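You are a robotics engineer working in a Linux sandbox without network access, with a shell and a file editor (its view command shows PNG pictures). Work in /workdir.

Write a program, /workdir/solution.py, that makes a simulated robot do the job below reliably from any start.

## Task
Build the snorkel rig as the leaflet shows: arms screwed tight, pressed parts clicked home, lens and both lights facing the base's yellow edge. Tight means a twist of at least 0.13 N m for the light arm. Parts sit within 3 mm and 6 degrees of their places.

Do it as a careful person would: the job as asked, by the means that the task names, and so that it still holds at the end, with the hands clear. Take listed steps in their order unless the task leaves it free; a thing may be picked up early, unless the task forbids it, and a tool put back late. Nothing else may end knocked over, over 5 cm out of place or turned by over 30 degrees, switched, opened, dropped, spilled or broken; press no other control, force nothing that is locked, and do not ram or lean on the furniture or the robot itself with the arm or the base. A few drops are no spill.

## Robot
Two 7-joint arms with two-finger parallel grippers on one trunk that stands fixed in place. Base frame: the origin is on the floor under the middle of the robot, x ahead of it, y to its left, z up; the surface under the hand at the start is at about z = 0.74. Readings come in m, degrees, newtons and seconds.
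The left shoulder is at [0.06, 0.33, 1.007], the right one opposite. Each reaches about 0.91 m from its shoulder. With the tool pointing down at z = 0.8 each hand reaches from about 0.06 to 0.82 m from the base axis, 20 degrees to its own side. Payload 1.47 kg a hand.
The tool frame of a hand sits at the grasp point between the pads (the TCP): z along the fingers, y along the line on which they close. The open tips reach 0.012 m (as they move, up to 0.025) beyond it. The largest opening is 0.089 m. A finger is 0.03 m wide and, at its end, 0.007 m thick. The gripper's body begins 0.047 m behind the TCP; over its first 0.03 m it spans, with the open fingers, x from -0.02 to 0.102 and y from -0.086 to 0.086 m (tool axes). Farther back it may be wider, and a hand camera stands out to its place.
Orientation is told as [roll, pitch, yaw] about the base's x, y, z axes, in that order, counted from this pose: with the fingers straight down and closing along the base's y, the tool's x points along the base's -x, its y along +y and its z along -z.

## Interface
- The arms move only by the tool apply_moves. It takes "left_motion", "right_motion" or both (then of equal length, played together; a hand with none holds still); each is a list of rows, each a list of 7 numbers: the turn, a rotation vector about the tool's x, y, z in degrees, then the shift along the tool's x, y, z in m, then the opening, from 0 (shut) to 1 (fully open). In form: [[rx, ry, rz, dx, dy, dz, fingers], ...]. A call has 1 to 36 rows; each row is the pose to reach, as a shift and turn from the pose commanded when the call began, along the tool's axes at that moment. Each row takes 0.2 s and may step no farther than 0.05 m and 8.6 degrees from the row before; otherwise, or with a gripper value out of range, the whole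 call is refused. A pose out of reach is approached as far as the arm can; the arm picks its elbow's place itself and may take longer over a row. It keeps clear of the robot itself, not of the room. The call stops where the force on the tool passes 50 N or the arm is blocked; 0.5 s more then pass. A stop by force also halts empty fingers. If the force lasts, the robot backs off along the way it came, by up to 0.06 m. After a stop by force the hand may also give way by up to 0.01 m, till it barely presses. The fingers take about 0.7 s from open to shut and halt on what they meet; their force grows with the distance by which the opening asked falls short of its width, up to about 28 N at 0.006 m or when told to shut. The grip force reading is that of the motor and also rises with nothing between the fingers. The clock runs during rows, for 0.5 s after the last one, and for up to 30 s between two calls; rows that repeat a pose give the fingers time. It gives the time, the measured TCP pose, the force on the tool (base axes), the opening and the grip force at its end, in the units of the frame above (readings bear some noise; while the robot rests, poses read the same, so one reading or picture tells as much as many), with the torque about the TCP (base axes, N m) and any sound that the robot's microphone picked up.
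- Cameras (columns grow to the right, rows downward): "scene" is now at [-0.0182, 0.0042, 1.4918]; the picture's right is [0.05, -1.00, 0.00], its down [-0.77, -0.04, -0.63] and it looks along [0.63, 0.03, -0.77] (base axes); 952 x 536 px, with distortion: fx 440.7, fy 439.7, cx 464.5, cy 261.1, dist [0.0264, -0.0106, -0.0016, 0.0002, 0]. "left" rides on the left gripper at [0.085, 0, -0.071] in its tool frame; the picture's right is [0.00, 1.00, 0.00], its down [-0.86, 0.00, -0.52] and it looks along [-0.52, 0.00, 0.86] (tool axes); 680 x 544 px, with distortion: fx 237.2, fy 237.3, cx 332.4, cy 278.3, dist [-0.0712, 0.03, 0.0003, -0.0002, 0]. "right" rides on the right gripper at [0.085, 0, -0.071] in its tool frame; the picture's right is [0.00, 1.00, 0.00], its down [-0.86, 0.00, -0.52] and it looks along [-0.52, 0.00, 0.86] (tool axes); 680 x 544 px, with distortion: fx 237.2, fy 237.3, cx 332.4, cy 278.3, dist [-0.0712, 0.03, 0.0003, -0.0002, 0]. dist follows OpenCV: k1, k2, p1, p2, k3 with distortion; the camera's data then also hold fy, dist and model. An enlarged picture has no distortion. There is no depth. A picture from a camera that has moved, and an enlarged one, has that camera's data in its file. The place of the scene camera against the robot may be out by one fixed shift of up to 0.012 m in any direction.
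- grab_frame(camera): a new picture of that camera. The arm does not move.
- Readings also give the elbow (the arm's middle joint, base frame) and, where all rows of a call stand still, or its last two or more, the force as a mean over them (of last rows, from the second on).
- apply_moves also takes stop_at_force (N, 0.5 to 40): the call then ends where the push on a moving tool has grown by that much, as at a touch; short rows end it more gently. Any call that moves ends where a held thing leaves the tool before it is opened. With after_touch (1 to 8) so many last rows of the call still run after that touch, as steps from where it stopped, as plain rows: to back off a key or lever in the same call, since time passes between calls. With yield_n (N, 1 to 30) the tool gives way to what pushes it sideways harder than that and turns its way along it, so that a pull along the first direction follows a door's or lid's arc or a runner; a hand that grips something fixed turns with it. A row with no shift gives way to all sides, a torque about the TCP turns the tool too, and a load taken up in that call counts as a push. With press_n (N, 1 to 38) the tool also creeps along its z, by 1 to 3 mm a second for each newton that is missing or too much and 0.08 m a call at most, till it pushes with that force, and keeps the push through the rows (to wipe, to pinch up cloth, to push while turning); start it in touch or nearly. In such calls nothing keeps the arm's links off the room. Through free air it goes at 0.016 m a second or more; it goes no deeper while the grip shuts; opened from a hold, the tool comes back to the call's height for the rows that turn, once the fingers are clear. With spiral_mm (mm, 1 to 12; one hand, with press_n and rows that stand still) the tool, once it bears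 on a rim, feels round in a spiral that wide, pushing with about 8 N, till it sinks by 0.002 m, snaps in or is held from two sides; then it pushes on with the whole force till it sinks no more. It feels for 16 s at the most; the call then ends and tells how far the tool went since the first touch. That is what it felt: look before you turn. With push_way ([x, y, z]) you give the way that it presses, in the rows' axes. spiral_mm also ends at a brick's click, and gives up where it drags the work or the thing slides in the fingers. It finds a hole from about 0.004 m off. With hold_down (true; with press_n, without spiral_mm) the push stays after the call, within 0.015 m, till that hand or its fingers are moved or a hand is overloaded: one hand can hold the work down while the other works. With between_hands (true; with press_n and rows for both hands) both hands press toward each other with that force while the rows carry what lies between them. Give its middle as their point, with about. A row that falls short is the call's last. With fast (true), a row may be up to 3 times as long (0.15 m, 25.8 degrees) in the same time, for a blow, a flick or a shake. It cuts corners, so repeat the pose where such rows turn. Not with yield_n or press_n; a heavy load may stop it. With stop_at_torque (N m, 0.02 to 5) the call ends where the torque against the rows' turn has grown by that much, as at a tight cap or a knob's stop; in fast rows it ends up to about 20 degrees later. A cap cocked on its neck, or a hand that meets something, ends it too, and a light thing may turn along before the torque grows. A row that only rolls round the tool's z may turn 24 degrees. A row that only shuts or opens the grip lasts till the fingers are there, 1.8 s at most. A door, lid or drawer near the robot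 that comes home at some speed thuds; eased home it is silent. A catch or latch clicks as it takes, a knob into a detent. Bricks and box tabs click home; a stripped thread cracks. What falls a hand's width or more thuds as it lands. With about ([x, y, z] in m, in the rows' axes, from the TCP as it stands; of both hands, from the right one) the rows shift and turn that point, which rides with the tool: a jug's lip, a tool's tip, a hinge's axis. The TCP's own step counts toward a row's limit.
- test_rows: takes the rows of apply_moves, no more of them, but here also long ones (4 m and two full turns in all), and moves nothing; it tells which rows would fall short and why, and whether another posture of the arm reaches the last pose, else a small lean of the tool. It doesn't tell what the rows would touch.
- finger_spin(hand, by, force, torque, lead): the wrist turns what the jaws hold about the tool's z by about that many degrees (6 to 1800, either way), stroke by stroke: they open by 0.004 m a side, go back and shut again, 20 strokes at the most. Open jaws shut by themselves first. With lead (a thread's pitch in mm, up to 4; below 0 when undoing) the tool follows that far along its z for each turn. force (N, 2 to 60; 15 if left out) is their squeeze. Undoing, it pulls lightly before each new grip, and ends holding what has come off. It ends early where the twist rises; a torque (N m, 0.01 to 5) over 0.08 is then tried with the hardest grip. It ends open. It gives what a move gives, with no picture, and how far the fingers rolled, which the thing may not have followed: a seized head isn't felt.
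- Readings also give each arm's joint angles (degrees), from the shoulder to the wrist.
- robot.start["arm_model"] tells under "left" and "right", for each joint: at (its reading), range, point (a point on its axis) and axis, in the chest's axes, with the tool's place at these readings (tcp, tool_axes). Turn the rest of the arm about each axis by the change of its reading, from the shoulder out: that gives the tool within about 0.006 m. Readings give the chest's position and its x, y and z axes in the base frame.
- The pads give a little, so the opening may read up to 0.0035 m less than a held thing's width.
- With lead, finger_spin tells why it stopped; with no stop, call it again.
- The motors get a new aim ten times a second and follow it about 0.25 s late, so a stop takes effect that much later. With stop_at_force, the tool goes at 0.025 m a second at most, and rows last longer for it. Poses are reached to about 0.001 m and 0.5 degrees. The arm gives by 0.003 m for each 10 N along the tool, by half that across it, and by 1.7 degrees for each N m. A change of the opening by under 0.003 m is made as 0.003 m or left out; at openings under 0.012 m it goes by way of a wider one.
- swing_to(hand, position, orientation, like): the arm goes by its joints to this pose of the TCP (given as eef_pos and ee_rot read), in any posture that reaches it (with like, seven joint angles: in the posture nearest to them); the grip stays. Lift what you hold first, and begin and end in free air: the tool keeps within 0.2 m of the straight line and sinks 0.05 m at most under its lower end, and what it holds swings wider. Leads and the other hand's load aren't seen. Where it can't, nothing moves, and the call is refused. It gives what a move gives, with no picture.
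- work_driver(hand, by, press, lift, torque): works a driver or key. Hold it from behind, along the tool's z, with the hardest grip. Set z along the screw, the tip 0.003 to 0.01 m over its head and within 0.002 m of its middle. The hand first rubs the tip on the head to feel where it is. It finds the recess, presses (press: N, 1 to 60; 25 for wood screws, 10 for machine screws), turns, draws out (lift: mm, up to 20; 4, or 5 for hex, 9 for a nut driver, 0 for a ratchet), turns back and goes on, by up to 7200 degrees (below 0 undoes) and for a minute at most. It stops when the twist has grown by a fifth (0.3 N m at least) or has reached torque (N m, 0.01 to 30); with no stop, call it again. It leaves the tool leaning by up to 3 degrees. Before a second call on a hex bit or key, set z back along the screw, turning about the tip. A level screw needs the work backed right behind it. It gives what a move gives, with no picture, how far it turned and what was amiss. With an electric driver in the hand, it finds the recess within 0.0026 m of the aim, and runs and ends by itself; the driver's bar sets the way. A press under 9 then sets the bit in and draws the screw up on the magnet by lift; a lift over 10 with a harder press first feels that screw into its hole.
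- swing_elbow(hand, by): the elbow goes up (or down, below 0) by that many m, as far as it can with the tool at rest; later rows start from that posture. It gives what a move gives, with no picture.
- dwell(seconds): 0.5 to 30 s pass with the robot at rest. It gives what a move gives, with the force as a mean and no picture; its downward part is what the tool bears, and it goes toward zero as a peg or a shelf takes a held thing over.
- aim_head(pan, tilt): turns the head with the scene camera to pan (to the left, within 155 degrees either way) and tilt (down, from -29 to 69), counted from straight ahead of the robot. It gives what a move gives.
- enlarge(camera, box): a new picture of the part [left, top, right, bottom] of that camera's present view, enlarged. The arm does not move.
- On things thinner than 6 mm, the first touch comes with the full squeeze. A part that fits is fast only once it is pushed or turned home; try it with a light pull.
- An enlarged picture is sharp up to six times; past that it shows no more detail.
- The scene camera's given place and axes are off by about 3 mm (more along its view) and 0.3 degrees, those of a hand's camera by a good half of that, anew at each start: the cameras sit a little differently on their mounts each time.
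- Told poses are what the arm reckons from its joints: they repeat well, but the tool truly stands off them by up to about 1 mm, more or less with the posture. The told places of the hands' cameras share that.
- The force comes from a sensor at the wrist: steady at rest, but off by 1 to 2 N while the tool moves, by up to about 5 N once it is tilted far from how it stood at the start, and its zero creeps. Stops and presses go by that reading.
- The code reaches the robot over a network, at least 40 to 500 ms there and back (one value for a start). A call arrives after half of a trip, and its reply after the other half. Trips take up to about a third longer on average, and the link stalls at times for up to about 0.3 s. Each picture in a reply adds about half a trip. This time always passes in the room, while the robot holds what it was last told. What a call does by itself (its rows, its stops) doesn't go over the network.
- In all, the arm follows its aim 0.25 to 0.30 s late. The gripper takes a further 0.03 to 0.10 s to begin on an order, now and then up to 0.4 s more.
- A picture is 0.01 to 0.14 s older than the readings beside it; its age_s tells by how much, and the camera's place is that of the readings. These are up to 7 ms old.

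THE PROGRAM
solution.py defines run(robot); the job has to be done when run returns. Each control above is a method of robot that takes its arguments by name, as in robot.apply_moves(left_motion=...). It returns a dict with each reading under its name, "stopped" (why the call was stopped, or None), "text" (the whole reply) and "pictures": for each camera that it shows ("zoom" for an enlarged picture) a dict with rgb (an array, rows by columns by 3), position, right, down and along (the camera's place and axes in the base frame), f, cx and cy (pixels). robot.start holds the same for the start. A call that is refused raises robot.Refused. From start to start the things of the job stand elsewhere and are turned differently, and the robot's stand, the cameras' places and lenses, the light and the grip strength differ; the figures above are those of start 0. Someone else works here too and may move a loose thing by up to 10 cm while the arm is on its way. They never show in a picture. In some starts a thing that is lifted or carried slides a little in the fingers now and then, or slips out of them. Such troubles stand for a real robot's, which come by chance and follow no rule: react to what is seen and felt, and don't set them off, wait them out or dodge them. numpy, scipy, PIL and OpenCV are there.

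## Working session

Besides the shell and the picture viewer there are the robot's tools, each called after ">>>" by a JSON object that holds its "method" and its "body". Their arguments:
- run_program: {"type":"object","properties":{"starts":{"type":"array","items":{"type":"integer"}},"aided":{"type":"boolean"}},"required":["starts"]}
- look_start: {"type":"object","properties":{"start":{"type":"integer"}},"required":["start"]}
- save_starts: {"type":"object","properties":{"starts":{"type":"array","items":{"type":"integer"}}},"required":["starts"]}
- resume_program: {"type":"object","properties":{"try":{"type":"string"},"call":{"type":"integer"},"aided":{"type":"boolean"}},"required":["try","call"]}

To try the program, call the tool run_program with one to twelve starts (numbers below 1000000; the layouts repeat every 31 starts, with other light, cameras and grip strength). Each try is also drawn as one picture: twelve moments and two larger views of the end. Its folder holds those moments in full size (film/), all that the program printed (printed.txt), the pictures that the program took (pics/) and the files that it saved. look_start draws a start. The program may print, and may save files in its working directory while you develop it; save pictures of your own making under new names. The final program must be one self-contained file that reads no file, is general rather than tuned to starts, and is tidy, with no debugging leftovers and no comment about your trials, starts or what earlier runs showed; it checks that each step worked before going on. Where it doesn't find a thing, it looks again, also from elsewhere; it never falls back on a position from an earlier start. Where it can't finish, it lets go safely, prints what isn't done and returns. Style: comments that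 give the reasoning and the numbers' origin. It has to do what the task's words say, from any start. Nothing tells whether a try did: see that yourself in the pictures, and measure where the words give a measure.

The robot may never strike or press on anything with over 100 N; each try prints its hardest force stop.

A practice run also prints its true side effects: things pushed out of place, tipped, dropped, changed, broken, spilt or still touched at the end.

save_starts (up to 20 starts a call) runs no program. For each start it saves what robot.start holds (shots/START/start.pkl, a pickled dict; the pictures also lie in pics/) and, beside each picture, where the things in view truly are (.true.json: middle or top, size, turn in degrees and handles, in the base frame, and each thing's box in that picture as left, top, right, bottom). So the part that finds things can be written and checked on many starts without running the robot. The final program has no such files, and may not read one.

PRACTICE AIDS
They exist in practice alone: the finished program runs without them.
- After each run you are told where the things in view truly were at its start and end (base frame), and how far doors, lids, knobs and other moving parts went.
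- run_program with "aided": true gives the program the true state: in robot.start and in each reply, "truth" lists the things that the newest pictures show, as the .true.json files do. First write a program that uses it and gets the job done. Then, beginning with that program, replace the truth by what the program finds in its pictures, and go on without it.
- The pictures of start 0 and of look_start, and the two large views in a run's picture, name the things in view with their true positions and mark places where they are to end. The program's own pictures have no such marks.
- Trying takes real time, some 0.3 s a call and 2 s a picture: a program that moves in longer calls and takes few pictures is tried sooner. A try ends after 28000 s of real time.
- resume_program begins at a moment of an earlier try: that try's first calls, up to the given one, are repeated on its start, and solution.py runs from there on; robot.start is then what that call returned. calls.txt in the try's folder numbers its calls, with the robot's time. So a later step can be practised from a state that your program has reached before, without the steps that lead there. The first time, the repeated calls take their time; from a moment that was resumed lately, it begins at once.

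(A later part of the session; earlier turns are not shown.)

```bash
cd /workdir && cat src/29_camera.py src/30_hand.py src/40_plan.py
```

```text
# ----------------------------------------------------------------------------------------------
# The cameras
# ----------------------------------------------------------------------------------------------

class Camera:
    """What the head's and the hands' cameras have in common."""

    def __init__(self, robot, name, picture):
        self.robot, self.name = robot, name
        self.whole = View(picture)
        self.table_rgb = table_colour(self.whole)

    def frame(self):
        """The camera as it stands now, to tell what it would show."""
        return self.whole

    def box(self, points):
        """The frame-shaped part of the picture that holds these points, for an enlargement of up to 5."""
        frame = self.frame()
        uv = np.clip(frame.project(points), 0, frame.size)
        half = np.clip((np.ptp(uv, axis=0) / frame.size).max(), 0.2, 1) * frame.size / 2
        middle = np.clip((uv.min(0) + uv.max(0)) / 2, half, frame.size - half)
        return np.r_[middle - half, middle + half]

    def enlarged(self, box):
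        return self.robot.enlarge(camera=self.name, box=[int(round(b)) for b in box])["pictures"]["zoom"]

    def view(self, picture):
        frame = self.frame()
        return View(picture, frame.pose, frame.blockers)

    def look(self, points, margin=0.0):
        """An enlarged view of these points and so much round them."""
        return self.view(self.enlarged(self.box(np.vstack([points + way * margin for way in (X, Y, -X, -Y)]))))

    def panorama(self, points):
        """One view of these points at a finer grain than a single picture has, joined from four."""
        box = self.box(points).reshape(2, 2)
        cuts, overlap = np.linspace(*box, 3), 0.03 * (box[1] - box[0])
        tiles = [[(cuts[i, 0], cuts[j, 1]) - overlap, (cuts[i + 1, 0], cuts[j + 1, 1]) + overlap]
                 for i in (0, 1) for j in (0, 1)]
        pictures = [self.enlarged(np.clip(tile, 0, self.whole.size).ravel()) for tile in tiles]
        f = np.mean([p["f"] for p in pictures])
        corners = np.array([(np.array(corner) - (p["cx"], p["cy"])) / p["f"]
                            for p in pictures for corner in ((0, 0), p["rgb"].shape[1::-1])]) * f
        centre, size = -corners.min(0), tuple(int(n) for n in np.ptp(corners, axis=0))
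        rgb = np.zeros((*size[::-1], 3), np.uint8)
        for p in pictures:
            k = f / p["f"]
            warp = np.array([[k, 0, centre[0] - k * p["cx"]], [0, k, centre[1] - k * p["cy"]]])
            cv2.warpAffine(np.ascontiguousarray(p["rgb"]), warp, size, rgb, cv2.INTER_LINEAR, cv2.BORDER_TRANSPARENT)
        return self.view(dict(pictures[0], rgb=rgb, f=f, fy=f, cx=centre[0], cy=centre[1]))


class HandCamera(Camera):
    def __init__(self, hand):
        super().__init__(hand.robot, hand.name, hand.robot.start["pictures"][hand.name])
        self.hand = hand
        # Its place in the tool's frame as the robot's description gives it; it looks inward by 31.15 degrees.
        self.on_tool = pose((0.085, 0, -0.071), turn(Y, -31.15) @ np.array([Y, -X, Z]).T)

    def frame(self, tool=None):
        tool = self.hand.aim if tool is None else tool
        return self.whole.place(tool @ self.on_tool, [(finger_shape(round(self.hand.opening / MM)), tool)])

    def calibrate(self):
        """Finds how the camera truly sits from its own open fingers, which is what it has to guide.

        The spreads are those told for a hand camera's mount: 0.17 degrees, most shift along its view.
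        """
        tool, fingers = self.hand.aim, finger_shape(round(self.hand.opening / MM))
        tips = fingers.rims[fingers.rims[:, 13] > 0, :3]
        views = [self.look(carry(tool, tips[side * tips[:, 1] > 0]), 0.005) for side in (-1, 1)]
        for view in views:
            view.blockers = []
        T, met = fit(views, [(fingers, tool)], stiffness(0.17, (1.1, 1.1, 1.8), views[0].pose[:3, :3]), 4 * MM)
        if met > 0.3:
            self.on_tool = inverse(T) @ tool @ self.on_tool
        return met
# ----------------------------------------------------------------------------------------------
# The hands
# ----------------------------------------------------------------------------------------------

HANGING = np.diag([-1.0, 1.0, -1.0])  # the tool's axes at roll = pitch = yaw = 0
WIDEST = 0.089
MOST_ROWS = 36
GIVE = np.array([0.15, 0.15, 0.3]) * MM  # for each newton, along the tool's axes, as the robot's description has it


def tool_axes(yaw, lean=(0.0, 0.0)):
    """The tool turned by yaw about the vertical, then leaned by a level rotation vector (degrees)."""
    return Rotation.from_rotvec([*lean, 0], degrees=True).as_matrix() @ turn(UP, yaw) @ HANGING


def yaw_and_lean(T):
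    axis = np.cross(-UP, T[:3, 2])
    lean = unit(axis) * np.degrees(np.arctan2(np.linalg.norm(axis), -T[2, 2]))
    return yaw_of(Rotation.from_rotvec(-lean, degrees=True).as_matrix() @ T[:3, :3] @ HANGING), lean[:2]


class Hand:
    """One arm with its gripper: keeps the readings and turns wanted poses into rows."""

    def __init__(self, robot, name):
        self.robot, self.name = robot, name
        self.side = 1 if name == "left" else -1
        self.shoulder = np.array([0.06, 0.33 * self.side, 1.007])
        self.heard = []
        self.read(robot.start)
        # The commanded pose. The arm follows it more closely than the readings' noise of 0.3 mm.
        self.aim = self.pose
        self.unloaded = self.force
        self.fingers = 1.0
        self.held = self.hold = None  # the thing in the jaws, and its pose in the tool's frame
        self.width = self.firmness = None  # of that grasp
        # Out to its own side, where neither the hand nor the arm hides the table from the head.
        self.home = pose((0.26, 0.5 * self.side, 1.1), tool_axes(180 + 40 * self.side))
        self.camera = HandCamera(self)

    def read(self, reply):
        self.reply = reply
        value = lambda key: np.array(reply[f"{self.name}_{key}"], float)
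        axes = Rotation.from_euler("xyz", value("ee_rot"), degrees=True).as_matrix() @ HANGING
        self.pose = pose(value("eef_pos"), axes)
        self.force, self.torque = value("wrist_force"), value("wrist_torque")
        self.opening, self.joints = float(value("opening")), value("joint angles")
        if reply.get("heard"):
            self.heard.append(str(reply["heard"]))
        return reply

    def wrist(self, tcp, along):
        """Where the forearm ends: 0.247 m up the tool and 0.076 m aside, by robot.start["arm_model"]."""
        axle = tcp - 0.247 * along
        inward = self.shoulder - axle
        return axle + 0.076 * unit(inward - along * (inward * along).sum(-1, keepdims=True))

    def effort(self, T, slack=0.0, rolls=True):
        """How awkward tool poses are for this arm: about 0 at ease, 1 near a limit, infinite beyond.

        Upper arm and forearm make 0.648 m; the last joint ends with the camera toward the forearm.
        """
        tcp, along, camera = T[..., :3, 3], T[..., :3, 2], T[..., :3, 0]
        arm = self.wrist(tcp, along) - self.shoulder
        stretch, arm = np.linalg.norm(arm, axis=-1), unit(arm)
        bend = (arm * along).sum(-1)
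        roll = np.degrees(np.arccos(np.clip((unit(arm - along * bend[..., None]) * camera).sum(-1), -1, 1))) * rolls
        beyond = (stretch > 0.638 + slack) | (stretch < 0.17 - slack) | (roll > 150)
        return np.where(beyond, np.inf, np.maximum(0, (stretch - 0.54) / 0.09) ** 2 + (roll / 150) ** 4 + 0.1 * roll / 150)

    def bearing(self, position):
        return np.degrees(np.arctan2(position[1] - self.shoulder[1], position[0] - self.shoulder[0]))

    def roll(self, T):
        """The wrist's turn for a pose, 0 with the camera straight away from the shoulder.

        The last joint ends at 175 degrees either way, so no move may take this through 180.
        """
        return wrapped(yaw_and_lean(T)[0] - self.bearing(T[:3, 3]) - 180)

    def present_roll(self):
        roll = self.roll(self.aim)
        return roll - 360 * np.round((roll - self.side * self.joints[6]) / 360)

    def steps(self, poses, metres=0.048, degrees=8.0):
        """Poses a row apart along straight lines from the present aim through these poses."""
        here, roll, out = self.aim, self.present_roll(), []
        for there in poses:
            lean, next_lean = yaw_and_lean(here)[1], yaw_and_lean(there)[1]
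            next_roll = self.roll(there)
            if abs(wrapped(next_roll - roll)) < 25 and abs(roll + wrapped(next_roll - roll)) < 205:
                next_roll = roll + wrapped(next_roll - roll)
            yaw = roll + self.bearing(here[:3, 3]) + 180
            spin = next_roll + self.bearing(there[:3, 3]) + 180 - yaw
            swing = abs(spin) + np.linalg.norm(next_lean - lean)
            n = int(np.ceil(max(distance(here, there) / metres, swing / degrees, 1)))
            out += [pose(here[:3, 3] + (there[:3, 3] - here[:3, 3]) * t, tool_axes(yaw + spin * t, lean + (next_lean - lean) * t))
                    for t in np.arange(1, n + 1) / n]
            here, roll = there, next_roll
        return out

    def rows(self, poses):
        moves = [inverse(self.aim) @ T for T in poses]
        return [[*map(float, Rotation.from_matrix(M[:3, :3]).as_rotvec(degrees=True)), *map(float, M[:3, 3]), self.fingers]
                for M in moves]

    def play(self, poses, **options):
        """Plays poses as rows; gives why the arm stopped, or None."""
        for i in range(0, len(poses), MOST_ROWS):
            chunk = poses[i:i + MOST_ROWS]
            reply = self.read(self.robot.apply_moves(**{f"{self.name}_motion": self.rows(chunk)}, **options))
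            if reply["stopped"]:
                self.aim = self.pose
                return reply["stopped"]
            self.aim = chunk[-1]
        return None

    def move(self, *poses, metres=0.048):
        """Moves through free air; the last row is repeated so that the arm is at rest for a picture."""
        steps = self.steps(poses, metres)
        return self.play([*steps, steps[-1]])

    def feel(self, by, metres=0.002):
        """Shifts straight by a vector till the hand touches something; tells whether it did.

        A stop comes 0.25 s late, so at 2 mm a row a touch of 4 N peaks at some 12 N.
        """
        start, n = self.aim, int(np.ceil(np.linalg.norm(by) / metres))
        stopped = self.play([shifted(start, by * t) for t in np.arange(1, n + 1) / n], stop_at_force=4)
        if stopped and "row's line" in stopped:
            self.aim = shifted(start, unit(by) * (unit(by) @ (self.pose - start)[:3, 3]))
        return bool(stopped)

    def load(self):
        return self.force - self.unloaded

    def bear(self, push):
        """One step toward pushing straight down with this force.

        A plain push would also shove sideways by half as much, since the arm gives unevenly.
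        """
        axes = self.aim[:3, :3]
        self.play([shifted(self.aim, axes @ (GIVE * ((self.load() - push * UP) @ axes)))] * 2)

    def set_opening(self, width):
        self.fingers = float(np.clip(width / WIDEST, 0, 1))
        return self.play([self.aim])

    def swing(self, T, like=None):
        angles = Rotation.from_matrix(T[:3, :3] @ HANGING).as_euler("xyz", degrees=True)
        extra = {} if like is None else {"like": [float(q) for q in like]}
        self.read(self.robot.swing_to(hand=self.name, position=T[:3, 3].tolist(), orientation=angles.tolist(), **extra))
        self.aim = self.pose
# ----------------------------------------------------------------------------------------------
# Planning: where a hand fits, by which way it gets there, and which grasps take a part home
# ----------------------------------------------------------------------------------------------

STEEPEST = 56  # degrees of lean; beyond it the wrist comes down among the things on the table
STANDOFF = 0.06  # a hand looks at a part from this far back along its fingers
LIFT = 0.035  # clears the holders' pegs and slot, and the things' own neighbours
JAW_ROOM = 0.018  # the jaws open this much wider than a part to come over it
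RELEASE = 0.009  # and this much to let it go
RELAY_COST = 4.0  # of putting a part down and taking it anew, on the scale of Hand.effort


def clearance(hand, T, width, cloud, load=None):
    """The least gap, up to 30 mm, between the cloud or the table and a hand at T with its load."""
    most = 0.03
    local = carry(inverse(T), cloud)
    near = local[(np.abs(local - (0.03, 0, -0.14)) < (0.125, 0.13, 0.2)).all(1)]
    gripper = gripper_shape(round(min(width, WIDEST) / MM))
    gaps = [gripper.gap(near).min(initial=most), carry(T, gripper.hull)[:, 2].min() - TABLE_Z]
    # The elbow rides above the line from the shoulder, so a 75 mm sleeve round that line holds the forearm.
    wrist = hand.wrist(T[:3, 3], T[:3, 2])
    way, high = hand.shoulder - wrist, cloud[cloud[:, 2] > min(wrist[2], hand.shoulder[2]) - 0.11] - wrist
    along = np.clip(high @ way / (way @ way), 0, 1)[:, None]
    gaps.append(np.linalg.norm(high - along * way, axis=1).min(initial=1.0) - 0.075)
    if load:
        shape, held = load
        local = carry(inverse(held), local)
        near = local[np.linalg.norm(local - shape.middle, axis=1) < shape.radius + most]
        gaps += [shape.gap(near).min(initial=most), carry(T @ held, shape.hull)[:, 2].min() - TABLE_Z]
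    return min(gaps)


def backed(T, by):
    return T @ pose((0, 0, -by))


def find_way(hand, goal, width, cloud, load=None):
    """Poses, a row apart, that take a hand to the goal: by the lowest way that leaves 20 mm of room."""
    start = hand.aim

    def via(T, z, other=None):
        place = T[:3, 3] if other is None else other
        T = pose((*place[:2], max(z, T[2, 3])), T[:3, :3])
        for _ in range(30):
            if np.isfinite(hand.effort(T, rolls=False)):
                break
            T = shifted(T, 0.01 * unit((hand.shoulder - T[:3, 3]) * (1, 1, 0)))
        return T

    def ways():
        yield [goal]
        heights = np.arange(min(start[2, 3], goal[2, 3]) + 0.03, 1.2, 0.04)
        for z in heights:
            yield [via(start, z), goal]
            yield [via(goal, z), goal]
            yield [via(start, z), via(goal, z), goal]
        for z, x, y in itertools.product(heights[::2], (0.32, 0.45), (0.2, 0.4, 0.0)):
            yield [via(start, z), via(goal, z, (x, hand.side * y)), via(goal, z), goal]

    ends = [min(0.02, clearance(hand, T, width, cloud, load) - MM) for T in (start, goal)]
    best = (-np.inf, None)
    for corners in ways():
        worst = np.inf
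        for T in hand.steps(corners, 0.015, 6.0):
            # Near either end there can be no more room than the end itself has.
            asked = min(0.02, *(room + 0.25 * distance(T, end) for room, end in zip(ends, (start, goal))))
            gap = clearance(hand, T, width, cloud, load) if np.isfinite(hand.effort(T, 0.004, False)) else -1
            worst = min(worst, gap - asked if gap > min(asked, 4 * MM) else -np.inf)
            if worst <= best[0]:
                break
        if worst > best[0]:
            best = (worst, corners)
        if worst >= 0:
            break
    return best[1] and hand.steps(best[1])


class Route:
    """The cheapest chain of grasps that takes a part from where it is to one of its seats.

    Each link is one hand with one grasp. Between links the part rests on a free spot of the table,
    which lets it change hands, come into easy reach or be turned over by up to twice STEEPEST.
    All poses are first costed by reach alone; only those on the best chain are checked for room,
    and the chain is sought anew till all of it has been checked.

    It gives hand, grasp (the tool in the part's frame), width, start (the part's pose, spun to
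    suit), end (where that grasp takes it) and final (whether that is a seat).
    """

    def __init__(self, bench, hands, thing, seat, holder=None, barred=()):
        kind = self.kind = thing.kind
        self.hands, self.seat, self.cloud = hands, seat, bench.cloud(thing)
        grasps = ([(inverse(holder.hold), holder.width, holder.firmness, 0)] if holder else []) + kind.grasps
        self.tools, self.widths, self.firmness, self.ranks = (np.array(column) for column in zip(*grasps))
        starts = [] if holder else [thing.pose @ spin for spin in kind.spins]
        seats = [seat.pose(bench) @ spin for spin in kind.spins] if seat else []
        rests = [T for spot in bench.free_spots(thing) for T in kind.all_yaws(kind.stable, spot, TABLE_Z, 30)]
        groups = [[T @ spin for spin in kind.spins if abs((T @ spin)[2, 1]) < 0.1 or kind.period] for T in rests]
        self.poses = np.array([*starts, *seats, *itertools.chain(*groups)])
        self.first_seat, self.first_rest = len(starts), len(starts) + len(seats)
        self.node = np.repeat(np.arange(len(groups)), [len(group) for group in groups])
        self.cost = self.costs()
        self.checked = np.zeros(self.cost.shape, bool)
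        for hand, T in barred:
            self.bar(hand, T)
        self.found = self.solve(holder)

    def costs(self):
        """cost[pose, hand, grasp] from lean, reach, the wrist's turn and the table alone."""
        cost = np.full((len(self.poses), len(self.hands), len(self.tools)), np.inf)
        p, g = np.nonzero(-self.poses[:, 2, :3] @ self.tools[:, :3, 2].T > np.cos(np.radians(STEEPEST)))
        tools = self.poses[p] @ self.tools[g]
        tips = tools[:, 2, 3] + tools[:, 2, 2] * tip_reach(self.widths[g])
        low = tips - 0.015 * np.abs(tools[:, 2, 0]) - (self.widths[g] / 2 + 0.012) * np.abs(tools[:, 2, 1])
        seated = (p >= self.first_seat) & (p < self.first_rest)
        lean = np.degrees(np.arccos(np.clip(-tools[:, 2, 2], -1, 1)))
        easy = self.seat.lean if self.seat else 1
        # A shallow grip lets a part swivel; a leaning hand is worse at a seat than over the table.
        own = 0.008 / self.firmness[g] + 0.5 * self.ranks[g] + (lean / np.where(seated, easy, 45)) ** 2
        own[(low < TABLE_Z + 1.2 * MM) | seated & ((lean > 1.8 * easy + 3) | (self.firmness[g] < 5 * MM))] = np.inf
        rise = np.where(seated, self.seat.travel + 0.02 if self.seat else 0, LIFT)
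        for h, hand in enumerate(self.hands):
            raised = tools.copy()
            raised[:, 2, 3] += rise
            cost[p, h, g] = own + np.maximum(hand.effort(tools), hand.effort(raised))
        return cost

    def bar(self, hand, T):
        """Rules out tool poses close to one that failed."""
        tools = self.poses[:, None] @ self.tools
        close = (np.linalg.norm(tools[..., :3, 3] - T[:3, 3], axis=-1) < 0.03) \
            & ((tools[..., :3, :3] * T[:3, :3]).sum((-1, -2)) > 1 + 2 * np.cos(np.radians(22)))
        self.cost[:, self.hands.index(hand)][close] = np.inf

    def crowding(self, p, h, g):
        """What it costs that a hand has little room at this pose; infinite if it has none."""
        hand, part, width = self.hands[h], self.poses[p], self.widths[g]
        T = part @ self.tools[g]
        own = carry(part, self.kind.cloud)
        if clearance(hand, T, width + RELEASE, own) < 0.5 * MM:
            return np.inf
        if self.first_seat <= p < self.first_rest:
            tests = [(T, width), (T, width + RELEASE), (backed(T, 0.03), width + RELEASE),
                     (shifted(T, self.seat.travel / 2 * UP), width)]
            least, ample = 1.2 * MM, 1.2 * MM
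        else:
            if p >= self.first_rest and self.kind.rough.gap(carry(inverse(part), self.cloud)).min() < 0.02:
                return np.inf
            tests = [(backed(T, by), width + JAW_ROOM) for by in (0, 0.025, STANDOFF)] + [(shifted(T, LIFT * UP), width)]
            least, ample = 1.2 * MM, 8 * MM
        gap = np.inf
        for T, opening in tests:
            gap = min(gap, clearance(hand, T, opening, self.cloud))
            if gap < least:
                return np.inf
        return 1.5 * max(0.0, 1 - gap / ample)

    def chain(self, holder):
        """The best chain by the present costs, as (pose, hand, grasp) numbers for each taking and leaving."""
        starts, seats, rests = np.split(self.cost, [self.first_seat, self.first_rest])
        bounds = np.flatnonzero(np.diff(self.node, prepend=-1))
        nodes = np.minimum.reduceat(rests, bounds) if len(rests) else rests
        taking = starts.min(0, initial=np.inf)
        if holder:
            taking[self.hands.index(holder), 0] = 0.0
        # leaving[k]: the cost from holding the part in some grasp on, with k more rests on the way.
        leaving, onward = [seats.min(0, initial=np.inf)], [None]
        for k in range(4):
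            onward.append(RELAY_COST + (nodes + leaving[k]).min((1, 2)) if self.seat or k else np.zeros(len(nodes)))
            leaving.append((nodes + onward[-1][:, None, None]).min(0, initial=np.inf))
            totals = [(taking + cost).min() for cost in leaving]
            if min(totals) < RELAY_COST * (k + 2):
                break
        k = int(np.argmin(totals))
        if not np.isfinite(totals[k]):
            return None
        h, g = np.unravel_index((taking + leaving[k]).argmin(), taking.shape)
        links = [] if holder else [(starts[:, h, g].argmin(), h, g)]
        while k > 0:
            node = (nodes[:, h, g] + onward[k]).argmin()
            rows = self.first_rest + np.flatnonzero(self.node == node)
            links.append((rows[self.cost[rows, h, g].argmin()], h, g))
            k -= 1
            if not self.seat and k == 0:
                return links
            h, g = np.unravel_index((nodes[node] + leaving[k]).argmin(), taking.shape)
            links.append((rows[self.cost[rows, h, g].argmin()], h, g))
        return [*links, (self.first_seat + seats[:, h, g].argmin(), h, g)]

    def solve(self, holder):
        while links := self.chain(holder):
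            unchecked = [link for link in links if not self.checked[link]]
            for link in unchecked:
                self.cost[link] += self.crowding(*link)
                self.checked[link] = True
            if not unchecked:
                p, h, g = links[0 if holder else 1]
                self.hand, self.grasp, self.width, self.firm = self.hands[h], self.tools[g], self.widths[g], self.firmness[g]
                self.start, self.end, self.final = self.poses[links[0][0]], self.poses[p], p < self.first_rest
                self.links = links
                return True
        return False
```

```bash
cd /workdir && cat src/50_work.py
```

```text
# ----------------------------------------------------------------------------------------------
# The work
# ----------------------------------------------------------------------------------------------

HOME_JOINTS = (0, -25, -35, 135, -15, 90, 0)  # elbow up and a little outward
CLOSE_FLAT = stiffness((0.3, 0.3, 5), (6, 6, 0.5))
CLOSE_ASKEW = stiffness(8, 7)
CATCH = 3.3 * MM  # a catch holds a part up by under 2 mm, a rim that it has missed by over 5 mm
TWIST = 0.19  # N m: safely over the 0.13 asked for, and under what the pads can hold


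class Trouble(Exception):
    """A move didn't do what it should; the table is looked over and the step is taken up again."""


class Builder:
    def __init__(self, robot):
        self.robot, self.bench = robot, Bench()
        self.hands = [Hand(robot, name) for name in ("left", "right")]
        self.head = None
        self.barred = []

    # ---- Moving about

    def travel(self, hand, goal):
        """Takes a hand through free air to a pose, after the other has gone home."""
        self.park(hand)
        self.go(hand, goal)

    def go(self, hand, goal):
        load = hand.held and (hand.held.kind.rough, hand.hold)
        poses = find_way(hand, goal, hand.opening, self.bench.cloud(), load)
        stopped = hand.play([*poses, goal, goal]) if poses else "no free way"
        hand.aim = hand.pose
        self.check_load(hand)
        if stopped or distance(hand.pose, goal) > 0.006 or angle_between(hand.pose, goal) > 3:
            self.barred.append((hand, goal))
            raise Trouble(f"the {hand.name} hand didn't get there ({stopped})")

    def check_load(self, hand):
        if hand.held and hand.opening < 0.5 * hand.width:
            name, hand.held = hand.held.kind.name, None
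            raise Trouble(f"the {name} slipped out")

    def park(self, but=None):
        for hand in self.hands:
            if hand is not but and distance(hand.aim, hand.home) > 0.02:
                self.go(hand, hand.home)

    # ---- Looking

    def overview(self):
        zone = level_grid((0.2, 1.11), (-0.75, 0.76), 0.1).reshape(-1, 3)
        if self.bench.rim is not None:
            zone = np.vstack([np.c_[self.bench.rim, np.full(4, z)] for z in (TABLE_Z, TABLE_Z + 0.05)])
        return Finder(self.head.panorama(zone), self.head.table_rgb, np.array([0.6, 0, TABLE_Z]))

    def survey(self):
        """Looks the table over with the head: forgets what is no longer there and seeks what is missing."""
        self.park()
        finder, bench = self.overview(), self.bench
        for thing in bench.placed(bench.base, *bench.all("leaflet")):
            if thing.seat is None:
                others = bench.bodies(thing)
                T, _ = fit([finder.view], [thing.body], stiffness(1, 3), 3 * MM, others)
                score, in_sight = finder.score(thing.kind, T, others)
                if in_sight > 0.3 and (score < 0.45 or distance(T, thing.pose) > 0.008):
                    thing.loose = None
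        bench.update(finder, [hand.held for hand in self.hands] + [t for t in bench.things if t.seat is not None])

    def inspect(self, hand, thing, radius=0.025, earlier=()):
        """Takes a loose thing's exact pose from the hand camera; it may be up to radius from where it was."""
        kind, before = thing.kind, thing.pose
        others = self.bench.bodies(thing)
        view = hand.camera.look(carry(before, kind.rough.hull), radius)
        finder = Finder(view, hand.camera.table_rgb, thing.middle, 1.2 * MM)
        floor = carry(before, kind.shape.hull)[:, 2].min()
        flat = kind.name not in ("light", "bar") and lean_of(before) < 3
        spread = CLOSE_FLAT if flat else CLOSE_ASKEW

        def fitted(T):
            prior = upright(*T[:2, 3], self.bench.floor_under(thing), yaw_of(T)) if flat else T
            T, _ = fit([view, *earlier], [(kind.shape, T)], spread, 5 * MM, others, prior)
            return finder.rating(kind, T, others), T

        starts = [before]
        if not earlier:
            rotations = [before[:3, :3]] + (kind.usual if kind.name == "light" else [])
            poses = kind.all_yaws(rotations, thing.middle, floor)
            starts += finder.search(kind, poses, radius, others, spread, finder.rivals(kind, others))
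        rating, best = max(map(fitted, starts), key=lambda result: result[0])
        # Edges pull only from a few mm away, so what lies askew is also tried tipped to each side.
        for _ in range(0 if flat else 3):
            about = carry(best, kind.shape.middle)
            tip = min(0.2, 6 * MM / kind.shape.radius)
            results = [fitted(nudged(best, np.r_[way * tip, 0, 0, 0], about)) for way in (X, -X, Y, -Y)]
            if max(result[0] for result in results) < rating + 0.01:
                break
            rating, best = max(results, key=lambda result: result[0])
        self.seen = (view, kind, best, rating)
        if rating < FOUND:
            thing.loose = None
            raise Trouble(f"the {kind.name} isn't where it was")
        thing.loose = min((best @ spin for spin in kind.spins), key=lambda T: angle_between(T, before))
        return view

    def measure_hold(self, hand, views):
        """Takes from the hand camera how the part sits in the jaws; tells whether it has slid much."""
        kind, tool, before = hand.held.kind, hand.aim, hand.hold
        others = self.bench.bodies()
        finder = Finder(views[0], hand.camera.table_rgb, carry(tool @ before, kind.shape.middle), 1.2 * MM)
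        pads = np.array([0, 0, tip_reach(hand.width) - 0.005])
        # The pads fix it along their closing line and against two of its turns.
        spread = stiffness((0.7, 4, 1.5), (2, 0.4, 1.5), tool[:3, :3])

        def fitted(swivel, aside, slide):
            T = tool @ nudged(before, np.r_[0, np.radians(swivel), 0, aside * MM, 0, slide * MM], pads)
            T, _ = fit(views, [(kind.shape, T)], spread, 3 * MM, others)
            return finder.score(kind, T, others)[0], T

        score, T = fitted(0, 0, 0)
        scores = [score]
        if score < 0.8:
            slid = max(itertools.starmap(fitted, itertools.product((0, -10, 10, -22, 22), (0, -5, 5), (0, 5, 10))),
                       key=lambda result: result[0])
            scores.append(slid[0])
            if slid[0] > score + 0.06:
                score, T = slid
        self.seen = (views, kind, T, scores)
        if score < 0.35:
            raise Trouble(f"the {kind.name} can't be made out in the hand")
        hand.hold = inverse(tool) @ T
        slip = offset_from(hand.hold, before, pads)
        hand.firmness = max(hand.firmness - slip[5] * (abs(slip[5]) > 2 * MM), MM)
        return np.linalg.norm(slip[3:]) > 3 * MM or np.linalg.norm(slip[:3]) > np.radians(3)

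    def locate_rig(self, views, others=()):
        """Takes the base's pose from all that is mounted on it, since a press may have shifted it."""
        bench = self.bench
        rig = [thing for thing in bench.placed() if thing is bench.base or thing.seat is not None]
        flat = upright(*bench.base.pose[:2, 3], TABLE_Z, yaw_of(bench.base.pose))
        T, met = fit(views, [thing.body for thing in rig], stiffness((0.1, 0.1, 1.5), (3, 3, 0.5)), 4 * MM,
                     [*others, *bench.bodies(*rig)], flat)
        self.seen = (views, rig, met)
        if met < 0.3:
            raise Trouble("the base isn't where it was")
        bench.base.loose = T

    def set_up(self):
        for hand in self.hands:
            hand.camera.calibrate()
            if hand.pose[2, 3] < 1.05:
                hand.move(shifted(hand.aim, UP * (1.05 - hand.pose[2, 3])))
            hand.swing(hand.home, HOME_JOINTS)
        self.robot.aim_head(pan=0, tilt=52)
        self.head = Camera(self.robot, "scene", self.robot.grab_frame(camera="scene")["pictures"]["scene"])
        finder, bench = self.overview(), self.bench
        bench.find_table(finder)
        bench.update(finder)

        # The head's camera may be out by 12 mm. A hand's look at the base sets it right, and with it all that it saw.
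        base = bench.base
        hand = min(self.hands, key=lambda hand: np.linalg.norm(base.middle - hand.shoulder))
        poses = [pose((*base.middle[:2], 0.9), tool_axes(yaw_of(base.pose) + yaw)) for yaw in (90, -90)]
        self.travel(hand, min(poses, key=hand.effort))
        self.inspect(hand, base)
        view, told = finder.view, finder.view.pose
        start = shifted(base.pose, (0, 0, 0))
        T = max((fit([view], [(base.kind.shape, shifted(start, (x, y, 0)))], stiffness(0.2, 8), 6 * MM, bench.bodies(base))
                 for x in (-0.008, 0, 0.008) for y in (-0.008, 0, 0.008)), key=lambda result: result[1])[0]
        self.head.whole.place(base.pose @ inverse(T) @ told)
        for thing in bench.placed(base):
            pixel = view.place(told).project(thing.middle)
            thing.loose = shifted(thing.pose, view.place(self.head.whole.pose).on_level(pixel, thing.middle[2])[0] - thing.middle)

    # ---- Taking and leaving

    def take(self, thing, seat):
        """Picks a loose thing up with the first grasp of its route to the seat; gives the hand."""
        for _ in range(4):
            route = Route(self.bench, self.hands, thing, seat, barred=self.barred)
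            if not route.found:
                raise Trouble(f"no grasp takes the {thing.kind.name} home")
            hand, thing.loose = route.hand, route.start
            self.travel(hand, backed(thing.pose @ route.grasp, STANDOFF))
            hand.set_opening(route.width + JAW_ROOM)
            view = self.inspect(hand, thing)
            if distance(thing.pose, route.start) < 0.008 and angle_between(thing.pose, route.start) < 6:
                break
        grasp = thing.pose @ route.grasp
        hand.move(backed(grasp, 0.04))
        try:
            if hand.feel(0.04 * grasp[:3, 2], 0.004):
                self.barred.append((hand, grasp))
                raise Trouble(f"the hand met something over the {thing.kind.name}")
            self.inspect(hand, thing, 0.008, [view])
            if distance(thing.pose @ route.grasp, hand.aim) > 0.005:
                raise Trouble(f"the {thing.kind.name} has moved")
            hand.move(thing.pose @ route.grasp)
            hand.set_opening(0)
            if abs(hand.opening - route.width) > 0.005:
                hand.set_opening(route.width + JAW_ROOM)
                raise Trouble(f"the jaws missed the {thing.kind.name}")
        except Trouble:
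            hand.move(backed(hand.aim, STANDOFF), metres=0.02)
            raise
        hand.held, hand.hold, hand.width, hand.firmness = thing, inverse(route.grasp), route.width, route.firm
        thing.loose = None
        hand.move(shifted(hand.aim, LIFT * UP), metres=0.01)
        self.check_load(hand)
        return hand

    def let_go(self, hand, room=RELEASE):
        hand.set_opening(hand.width + room)
        hand.held = None
        hand.move(backed(hand.aim, 0.05), metres=0.015)

    def look_at_load(self, hand):
        return hand.camera.look(carry(hand.aim @ hand.hold, hand.held.kind.rough.hull), 0.015)

    def put_down(self, hand, place):
        """Stands the held thing on the table; tells whether it did, or found that it has slid too much."""
        thing = hand.held
        self.travel(hand, shifted(place @ inverse(hand.hold), 0.025 * UP))
        if self.measure_hold(hand, [self.look_at_load(hand)]):
            return False
        tool = place @ inverse(hand.hold)
        hand.move(shifted(tool, 0.006 * UP), metres=0.015)
        hand.feel(-0.009 * UP, 0.0012)
        self.check_load(hand)
        thing.loose = place
        self.let_go(hand, JAW_ROOM)
        return True

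    # ---- Mounting

    def lookout(self, hand, seat, tool):
        """The pose near a seat from which the camera sees most of its mouth past the held part."""
        bench, load = self.bench, (hand.held.kind.rough, hand.hold)
        receiver, cloud = seat.receiver.thing if seat.receiver else bench.base, bench.cloud()
        over = shifted(tool, (seat.travel + 0.02) * UP)
        room = min(0.01, clearance(hand, over, hand.opening, cloud, load)) - MM

        def merit(T):
            if not np.isfinite(hand.effort(T)) or clearance(hand, T, hand.opening, cloud, load) < room:
                return -np.inf
            others = [(hand.held.kind.shape, T @ hand.hold), *bench.bodies(receiver)]
            points, _, weight, _ = hand.camera.frame(T).edges_of(*receiver.body, others, seat.zone(bench))
            nearest = np.linalg.norm(points[:, None] - seat.zone(bench)[0], axis=2).argmin(1)
            return np.bincount(nearest, weight, len(seat.mouths)).min()
        ahead = unit(tool[:3, 0] * (1, 1, 0))
        return max([over, *(shifted(over, turn(UP, a) @ ahead * 0.035) for a in range(90, 271, 45))], key=merit)

    def sight(self, hand, seat):
        """Measures the part in the hand and its seat with the same camera; tells whether the part has slid."""
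        bench, kind = self.bench, hand.held.kind
        mouths, span = seat.zone(bench)
        close = [hand.camera.look(np.vstack([mouth - span * UP / 2, mouth]), 0.8 * span) for mouth in mouths]
        wide = hand.camera.look(carry(bench.base.pose, bench.base.kind.rough.hull), 0.01)
        slid = self.measure_hold(hand, [self.look_at_load(hand), *close])
        load = (kind.shape, hand.aim @ hand.hold)
        self.locate_rig([wide, *close], [load])
        receiver = seat.receiver.thing if seat.receiver else bench.base
        nominal = bench.base.pose @ seat.receiver.place if seat.receiver else bench.base.pose
        T, met = fit(close, [receiver.body], stiffness((0.15, 0.15, 0.5), (1, 1, 0.3)), 2 * MM,
                     [load, *bench.bodies(receiver)], nominal, seat.zone(bench))
        self.seen2 = (close, receiver, T, nominal, met)
        if met > 0.35 and seat.receiver:
            receiver.seat = inverse(bench.base.pose) @ T
        elif met > 0.35:
            receiver.loose = T
        return slid

    def insert(self, hand, seat, tool, feel_round):
        """Lowers the part into or onto its receiver; tells whether it got as far as the catch or thread."""
        height = lambda: hand.pose[2, 3] - tool[2, 3]
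        enough = seat.travel - 1.5 * MM if seat.fixing == "screw" else CATCH
        hand.unloaded = hand.force
        for _ in range(8):
            before = height()
            hand.feel(-(before + 2.5 * MM) * UP)
            self.check_load(hand)
            if height() < enough:
                return True
            if before - height() > MM:
                hand.bear(0)
            elif feel_round:
                hand.play([hand.aim] * 3, press_n=8, spiral_mm=3, push_way=(-UP @ hand.aim[:3, :3]).tolist())
                feel_round = False
            else:
                break
        return False

    def press(self, hand):
        """Presses harder step by step till the catch clicks; push fits take 6 to 30 N."""
        for push in (7, 13, 19, 25, 30, 34):
            if not hand.heard:
                hand.bear(push)
        hand.bear(0)
        self.check_load(hand)
        return bool(hand.heard)

    def screw(self, hand):
        for _ in range(5):
            reply = hand.read(self.robot.finger_spin(hand=hand.name, by=1080, lead=1.25, torque=TWIST))
            hand.aim = hand.pose
            if reply["stopped"] or "twist" in reply["text"]:
                break
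        return True

    def mount(self, hand, seat, end):
        """Puts the held part in its seat; tells whether it did, or found that it has slid too much."""
        thing, bench = hand.held, self.bench
        spin = inverse(seat.pose(bench)) @ end
        for attempt in range(3):
            self.travel(hand, self.lookout(hand, seat, seat.pose(bench) @ spin @ inverse(hand.hold)))
            if self.sight(hand, seat):
                return False
            tool = seat.pose(bench) @ spin @ inverse(hand.hold)
            hand.move(shifted(tool, (seat.travel + 0.015) * UP), shifted(tool, (seat.travel + 0.003) * UP), metres=0.015)
            hand.heard = []
            try:
                if self.insert(hand, seat, tool, attempt > 0):
                    if seat.fixing == "press":
                        self.press(hand)
                    if seat.fixing == "screw":
                        self.screw(hand)
                    thing.seat, seat.thing = seat.place, thing
                    self.let_go(hand)
                    self.verify(hand, seat)
                    return True
            finally:
                if thing.seat is None:
                    hand.move(shifted(hand.aim, (tool[2, 3] + seat.travel + 0.02 - hand.aim[2, 3]) * UP), metres=0.006)
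        self.barred.append((hand, tool))
        raise Trouble(f"the {thing.kind.name} doesn't go in")

    def verify(self, hand, seat):
        thing, bench = seat.thing, self.bench
        nominal, others = seat.pose(bench), bench.bodies(thing)
        view = hand.camera.look(carry(nominal, thing.kind.rough.hull), 0.015)
        T, _ = fit([view], [(thing.kind.shape, nominal)], stiffness((1, 1, 3), (0.8, 0.8, 3)), 4 * MM, others)
        score = Finder(view, hand.camera.table_rgb, thing.middle, 1.2 * MM).score(thing.kind, T, others)
        self.seen = (view, thing.kind, T, score)
        thing.seat = inverse(bench.base.pose) @ nominal

    def fill(self, seat):
        """Brings a part to this seat, by way of the table where it has to."""
        bench, hand = self.bench, None
        loose = [thing for thing in bench.all(seat.kind.name) if thing.loose is not None]
        if not loose:
            raise Trouble(f"no {seat.kind.name} in sight")
        thing = min(loose, key=lambda thing: distance(thing.pose, seat.pose(bench)))
        for _ in range(10):
            if not (hand and hand.held):
                hand = self.take(thing, seat)
            route = Route(bench, self.hands, thing, seat, hand, self.barred)
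            if not route.found:
                break
            if not route.final:
                self.put_down(hand, route.end)
            elif self.mount(hand, seat, route.end):
                return
        raise Trouble(f"no way takes the {thing.kind.name} home")

    def clear_hands(self):
        for hand in self.hands:
            for _ in range(3):
                if hand.held:
                    route = Route(self.bench, self.hands, hand.held, None, hand, self.barred)
                    if route.found:
                        self.put_down(hand, route.end)

    def build(self):
        self.set_up()
        for seat in leaflet_seats():
            self.barred = []
            for attempt in range(6):
                try:
                    if attempt:
                        self.clear_hands()
                        self.survey()
                    self.fill(seat)
                    break
                except Trouble as trouble:
                    print(trouble)
            else:
                break
        self.park()


def run(robot):
    Builder(robot).build()
```

```bash
cd /workdir && cat dev/trace.py; ls runs/013_start5; wc runs/013_start*/log.txt
```

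```text
# ---- dev tracing (never part of the final file)
import pickle as _pk, time as _tm, traceback as _tb, os as _os
from PIL import Image as _Im, ImageDraw as _Dr
_LOG=open('log.txt','w'); _S=dict(t=0,n=0,calls=0,b=None,v=0); _os.makedirs('ov',exist_ok=True); _os.makedirs('cases',exist_ok=True)
np.set_printoptions(suppress=True,linewidth=250)
def say(*a): print(f"[{_S['t']:.0f}s c{_S['calls']}]",*a,file=_LOG,flush=True)
def mm(v): return np.round(np.asarray(v)*1e3,1)
def fp(T): return 'None' if T is None else f"{mm(T[:3,3])}y{yaw_of(T):.1f}l{lean_of(T):.1f}"
def ft(T): y,l=yaw_and_lean(T); return f"{mm(T[:3,3]).round().astype(int)}y{y:.0f}l{np.round(l).astype(int)}"
def fd(A,B,about=None): d=offset_from(A,B,B[:3,3] if about is None else about); return f"d{mm(d[3:])}r{np.degrees(d[:3]).round(1)}"
_NAMES={'rig base':'base','white dive camera':'camera','anti-fog cartridge':'cartridge','dive filter':'filter','bridge bar':'bar','blue grip':'grip','orange float':'float','dive housing':'housing','housing lid':'lid','bubble level':'level','light arm':'arm','dive light':'light'}
class _Robot:
    def __init__(s,r): s._r=r
    def __getattr__(s,k):
        f=getattr(s._r,k)
        if k in('start','Refused'): return f
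        def g(**kw):
            _S['calls']+=1
            r=f(**kw); _S['t']=r.get('clock',_S['t']) or _S['t']
            if 'truth' in r: _S['truth']=r['truth']
            if k in('apply_moves','finger_spin','swing_to','dwell'):
                h=kw.get('hand') or ('left' if 'left_motion' in kw else 'right'); o={a:b for a,b in kw.items() if not a.endswith('_motion') and a not in('position','orientation','like','hand','push_way','stop_at_force')}
                extra={a:b for a,b in r.items() if not a.startswith(('left','right','chest','head','truth','pictures','text','clock','stopped'))}
                st=r['stopped']; st='FORCE' if st and 'as much as was asked' in st and k=='apply_moves' else st
                if o or (st and st!='FORCE') or extra or k=='finger_spin' or _S.get('tool') is not None:
                    at=fd(pose(r[h+'_eef_pos'],_S['tool'][:3,:3]),_S['tool']).split('r')[0] if _S.get('tool') is not None else mm(r[h+'_eef_pos'])
                    say(f"   {k[:5]} {h[0]} {o or ''} {at} F{r[h+'_wrist_force']} Tz{r[h+'_wrist_torque'][2]} w{r[h+'_opening']*1e3:.1f} {st or ''} {extra or ''}")
                    if k=='finger_spin': say('      text:',[l for l in r['text'].split('\n') if not l.startswith(('left','right','chest','head','truth','clock'))][:6])
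            return r
        return g
def _draw(view,things,tag,zone=None):
    im=_Im.fromarray((view.rgb*1.4).clip(0,255).astype('uint8')); d=_Dr.Draw(im)
    for i,(s,T) in enumerate(things):
        p,a,w,o=view.edges_of(s,T,[*things[:i],*things[i+1:]])
        for (u,v),oo in zip(view.project(p),o): d.rectangle([u,v,u+1,v+1] if view.size[0]<900 else [u,v,u,v],fill=(0,255,255) if oo.any() else (255,0,255))
    _S['n']+=1; d.text((4,16),f"{_S['n']} {tag}",fill=(255,255,0)); im.save(f"ov/{_S['n']:03d}_{tag}.jpg",quality=88); return f"#{_S['n']}"
def _pv(v): return dict(png=cv2.imencode('.png',v.rgb)[1],pose=v.pose,f=v.focal[0],c=v.centre)
def _case(tag,b,hand,views,**k):
    _pk.dump(dict(tag=tag,views=[_pv(v) for v in views],things=[(t.kind.name,t.loose,t.seat) for t in b.things],rim=b.rim,truth=_S.get('truth',[]),
        hand=hand and dict(name=hand.name,aim=hand.aim,pose=hand.pose,opening=hand.opening,hold=hand.hold,held=hand.held and b.things.index(hand.held),width=hand.width,rgb=hand.camera.table_rgb,on_tool=hand.camera.on_tool),**k),open(f"cases/{_S['n']:03d}_{tag}.pkl",'wb'))
def _wrap(cls,name,before=None,after=None):
    if not hasattr(cls,name): return
    f=getattr(cls,name)
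    def g(self,*a,**k):
        c=before(self,*a) if before else None; err=r=None
        try: r=f(self,*a,**k); return r
        except Trouble as e: err=e; raise
        finally:
            try: after and after(self,c,r,err,*a)
            except Exception: say('trace error',_tb.format_exc()[-300:])
    setattr(cls,name,g)
def _truth_err(kind,T):
    c=[t for t in _S.get('truth',[]) if _NAMES.get(t['name'])==kind.name]
    if not c or T is None: return ''
    h=carry(T,kind.shape.hull); m=(h.min(0)+h.max(0))/2 if _S.get('bbox') else carry(T,kind.shape.middle); t=min(c,key=lambda t:np.linalg.norm(m-t['centre']))
    return f"err{mm(m-t['centre'])}"+(f"y{wrapped(yaw_of(T)-t['yaw'],kind.period):.0f}" if kind.period and t['tilt']<20 else '')+f"t{t['tilt']}/{lean_of(T):.0f}" if np.linalg.norm(m-t['centre'])<.04 else ''
def _a_inspect(s,c,r,e,hand,thing,*a):
    v,k,T,sc=s.seen; say('inspect',k.name,hand.name[0],fp(T) if not a else '',fd(min((T@sp for sp in k.spins),key=lambda P:angle_between(P,c)),c,carry(c,k.shape.middle)),round(sc,2),_truth_err(k,T),e or '',_draw(v,[(k.shape,T)],'in_'+k.name))
    _case('in_'+k.name,s.bench,hand,[v],index=s.bench.things.index(thing),before=c,T=T)
def _a_hold(s,c,r,e,hand,*a):
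    vs,k,T,sc=s.seen; say('hold',k.name,f'w{hand.opening*1e3:.1f}',fd(hand.hold,c,np.array([0,0,.019])),np.round(sc,2),_truth_err(k,T),'SLID' if r else '',e or '',_draw(vs[0],[(k.shape,T)],'hold_'+k.name))
    _case('hold_'+k.name,s.bench,hand,vs,before=c)
def _a_rig(s,c,r,e,*a):
    vs,rig,met=s.seen; say('rig',fd(s.bench.base.pose,c),f'met{met:.2f}',_truth_err(s.bench.base.kind,s.bench.base.pose),e or '',_draw(vs[0],[*[t.body for t in rig],*(a[1] if len(a)>1 else [])],'rig')); _S['wide']=vs
def _a_sight(s,c,r,e,hand,seat):
    if e: return
    vs,rc,T,nom,met=s.seen2; say('mouth',rc.kind.name,fd(T,nom,seat.zone(s.bench)[0].mean(0)),f'met{met:.2f}',*[_draw(v,[(rc.kind.shape,T),(hand.held.kind.shape,hand.aim@hand.hold)]+s.bench.bodies(rc),'mouth_'+seat.kind.name) for v in vs])
    _case('sight_'+seat.kind.name,s.bench,hand,_S['wide'],zone=seat.zone(s.bench),receiver=s.bench.things.index(rc))
def _a_verify(s,c,r,e,hand,seat):
    v,k,T,sc=s.seen; say('verify',k.name,fd(inverse(s.bench.base.pose)@T,seat.place,carry(seat.place,k.shape.middle)),np.round(sc,2),_truth_err(k,T),e or '',_draw(v,[(k.shape,T)],'ver_'+k.name))
    _case('ver_'+k.name,s.bench,hand,[v],index=s.bench.things.index(seat.thing) if seat.thing else None,T=T)
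def _a_route(s,c,r,e,bench,hands,thing,seat,holder=None,*a):
    say('route',thing.kind.name,'held' if holder else '',f'{_tm.process_time()-c:.1f}s',' '.join(f"{hands[h].name[0]}{lean_of(s.poses[p]@s.tools[g]@pose(rotation=HANGING)):.0f}({s.cost[p,h,g]:.1f})d{1e3*s.firmness[g]:.0f}w{s.widths[g]*1e3:.0f}" for p,h,g in s.links) if s.found else 'NONE')
def _a_update(s,c,r,e,finder,*a):
    say('update',f'{_tm.process_time()-c[0]:.1f}s',*[f"{t.kind.name}:{getattr(t,'score',0) if t.pose is not None else 0:.2f}"+(' '+fp(t.pose) if len(c[1])<8 else '') for t in c[1] if t.seat is None and (len(c[1])<8 or t.pose is None or getattr(t,'score',1)<.7)],_draw(finder.view,s.bodies(),'survey'))
    _case('survey',s,None,[finder.view],missing=[s.things.index(t) for t in c[1]])
def _tool(T): _S['tool']=T
_wrap(Builder,'inspect',lambda s,h,t,*a:t.pose,_a_inspect)
_wrap(Builder,'measure_hold',lambda s,h,*a:h.hold,_a_hold)
_wrap(Builder,'locate_rig',lambda s,*a:s.bench.base.pose,_a_rig)
_wrap(Builder,'sight',None,_a_sight)
_wrap(Builder,'verify',None,_a_verify)
_wrap(Builder,'insert',lambda s,h,seat,tool,*a:_tool(tool),lambda s,c,r,e,*a:r or (_tool(None),say('STUCK')))
_wrap(Builder,'let_go',lambda *a:_tool(None))
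_wrap(Builder,'fill',lambda s,seat:say('=====',seat.kind.name,mm(seat.place[:3,3]),f'cpu{_tm.process_time():.0f}'),lambda s,c,r,e,seat:(_tool(None),e and say('TROUBLE',e)))
_wrap(Builder,'go',lambda s,*a:_S['t'],lambda s,c,r,e,h,goal,*a:(e or distance(goal,h.home)>.01) and say('go',h.name[0],ft(goal),f"{_S['t']-c:.0f}s",f"q{h.joints.round().astype(int)} at {ft(h.pose)} {e}" if e else ''))
_wrap(Builder,'set_up',None,lambda s,c,r,e:say('set up',*[t.kind.name+_truth_err(t.kind,t.pose)[3:].split(']')[0] for t in s.bench.placed() if _truth_err(t.kind,t.pose)]))
_wrap(Route,'__init__',lambda *a:_tm.process_time(),_a_route)
_wrap(Bench,'update',lambda s,*a:(_tm.process_time(),[t for t in s.things if t.pose is None]),_a_update)
_wrap(HandCamera,'calibrate',lambda s:s.on_tool,lambda s,c,r,e,*a:say('mount',s.name,fd(s.on_tool,c),r))
_run=run
def run(robot):
    try: _run(_Robot(robot))
    except Exception: say(_tb.format_exc()); print('EXC',_tb.format_exc()[-200:])
    say('end',f'cpu{_tm.process_time():.0f}')
calls.txt
cases
film
film.png
log.txt
ov
pics
printed.txt
solution.py
   316   4117  24155 runs/013_start0/log.txt
   114   1458   8697 runs/013_start1/log.txt
   146   1873  11206 runs/013_start2/log.txt
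   207   2817  16787 runs/013_start4/log.txt
   445   5680  33992 runs/013_start5/log.txt
   323   4301  25668 runs/013_start6/log.txt
  1551  20246 120505 total
```

```bash
cd /workdir && dev/lg 013_start5 | grep -n -i -E "grip" | head -70
```

```text
6:30c16 set up base[-0.9 -0.3 -0.2 float[-0.7 -2.3 0 float[0.8 -2.2 0 float[-0.1 0.3 0 float[1.2 1.1 0 grip[-0.6 2.5 0.5 grip[0.2 -0.8 0.5 lid[0.6 -4.4 0 cartridge[-1.2 -3.2 0 level[0.6 -2.3 0.4 light[-1 1.4 0.3 filter[0.4
95:230c143 ===== grip [-100 0 10] cpu36
96:230c143 route grip 0.1s r0(0.2)d42w29 r0(0.2)d42w29
98:234c146 inspect grip r [622.2 -89.3 740.6]y29.4l0.5 d[0.3 0.6 0.5]r[-0.1 0.6 -0.6] 0.84 err[0.5 -0.2 1.1]t0/1 #39
99:238c149 inspect grip r d[-0.2 -0.2 -0.6]r[0 0 0] 0.85 err[0.4 -0.4 0.4]t0/1 #40
101:245c156 hold grip w27.3 d[-1.3 -0.6 0.5]r[-0.7 0.2 0.1] [0.83] err[-0.4 -0.3 -0.8]t0/1 #41
108:264c164 verify grip d[-1.2 -0.8 2.5]r[0.4 -0.9 0 ] [0.92 0.8 ] err[0.3 0.6 1.9]t0/1 #44
109:264c164 ===== grip [100 0 10] cpu37
110:264c164 route grip 0.1s l0(0.2)d42w29 l0(0.2)d42w29
112:272c168 inspect grip l [460 348.2 741.1]y-0.1l0.4 d[1.9 -3.3 1 ]r[0 0.4 -0.1] 0.84 err[1.3 -0.8 1.6]t0/0 #45
113:276c171 inspect grip l d[-0.3 0.6 -0.3]r[0.4 0.2 0 ] 0.78 err[1 -0.2 1.2]t0/1 #46
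115:283c178 hold grip w27.3 d[-2.1 -0.5 1.7]r[0.2 1.1 0.2] [0.8] err[-0.4 1 -0.6]t0/1 #47
128:308c192 hold grip w29.7 d[3.1 0.5 -2 ]r[-0.2 -2.6 0.3] [0.89] err[1.3 -1.3 1.1]t1/2 SLID #50
132:310c196 hold grip w29.7 d[0.6 0.1 -0.4]r[0.2 -0.5 0 ] [0.88] err[1.4 -2.7 2 ]t2/1 #53
146:331c211 hold grip w29.7 d[0.5 0 -0.3]r[0.1 -0.5 0 ] [0.88] err[1 -2.4 2 ]t2/1 #56
160:361c226 hold grip w29.7 d[0.5 0 -0.5]r[0.1 -2.2 0.1] [0.88] err[1.4 -2.6 3.1]t1/2 #59
175:392c239 TROUBLE the grip doesn't go in
177:396c241 hold grip w29.7 d[-1.6 -0.2 1 ]r[-0.3 -1.1 -0.1] [0.77 0.82] err[1.6 -0.5 1.9]t0/1 #62
179:405c250 ===== grip [100 0 10] cpu43
180:405c250 route grip 0.1s l0(0.2)d42w29 l0(0.2)d42w29
182:410c253 inspect grip l [400.2 300.2 741 ]y180.0l0.4 d[0.5 0.3 1 ]r[-0.1 0.4 0 ] 0.84 err[0.5 0.3 1.5]t0/0 #64
183:414c256 inspect grip l d[-0.2 -0.1 -0.4]r[0 0 0] 0.79 err[0.3 0.2 1.1]t0/0 #65
185:421c263 hold grip w26.9 d[-2.9 -0.1 9.6]r[-0.3 -4 -0.1] [0.73 0.86] err[-2.6 0.4 -9.8]t0/4 SLID #66
189:425c267 hold grip w26.9 d[-0.6 0.1 0.7]r[0.1 0.3 0 ] [0.86] err[-2.1 1 -10.3]t5/0 #69
197:435c276 hold grip w26.9 d[-0.1 0 -0.5]r[0.1 -0.2 0 ] [0.86] err[-2.1 0.8 -9.6]t4/0 #72
205:458c285 verify grip d[0.1 0.6 5.7]r[-1.6 -0.4 -0.1] [0.47 0.8 ] err[0 -0.4 4.7]t0/2 #75
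```

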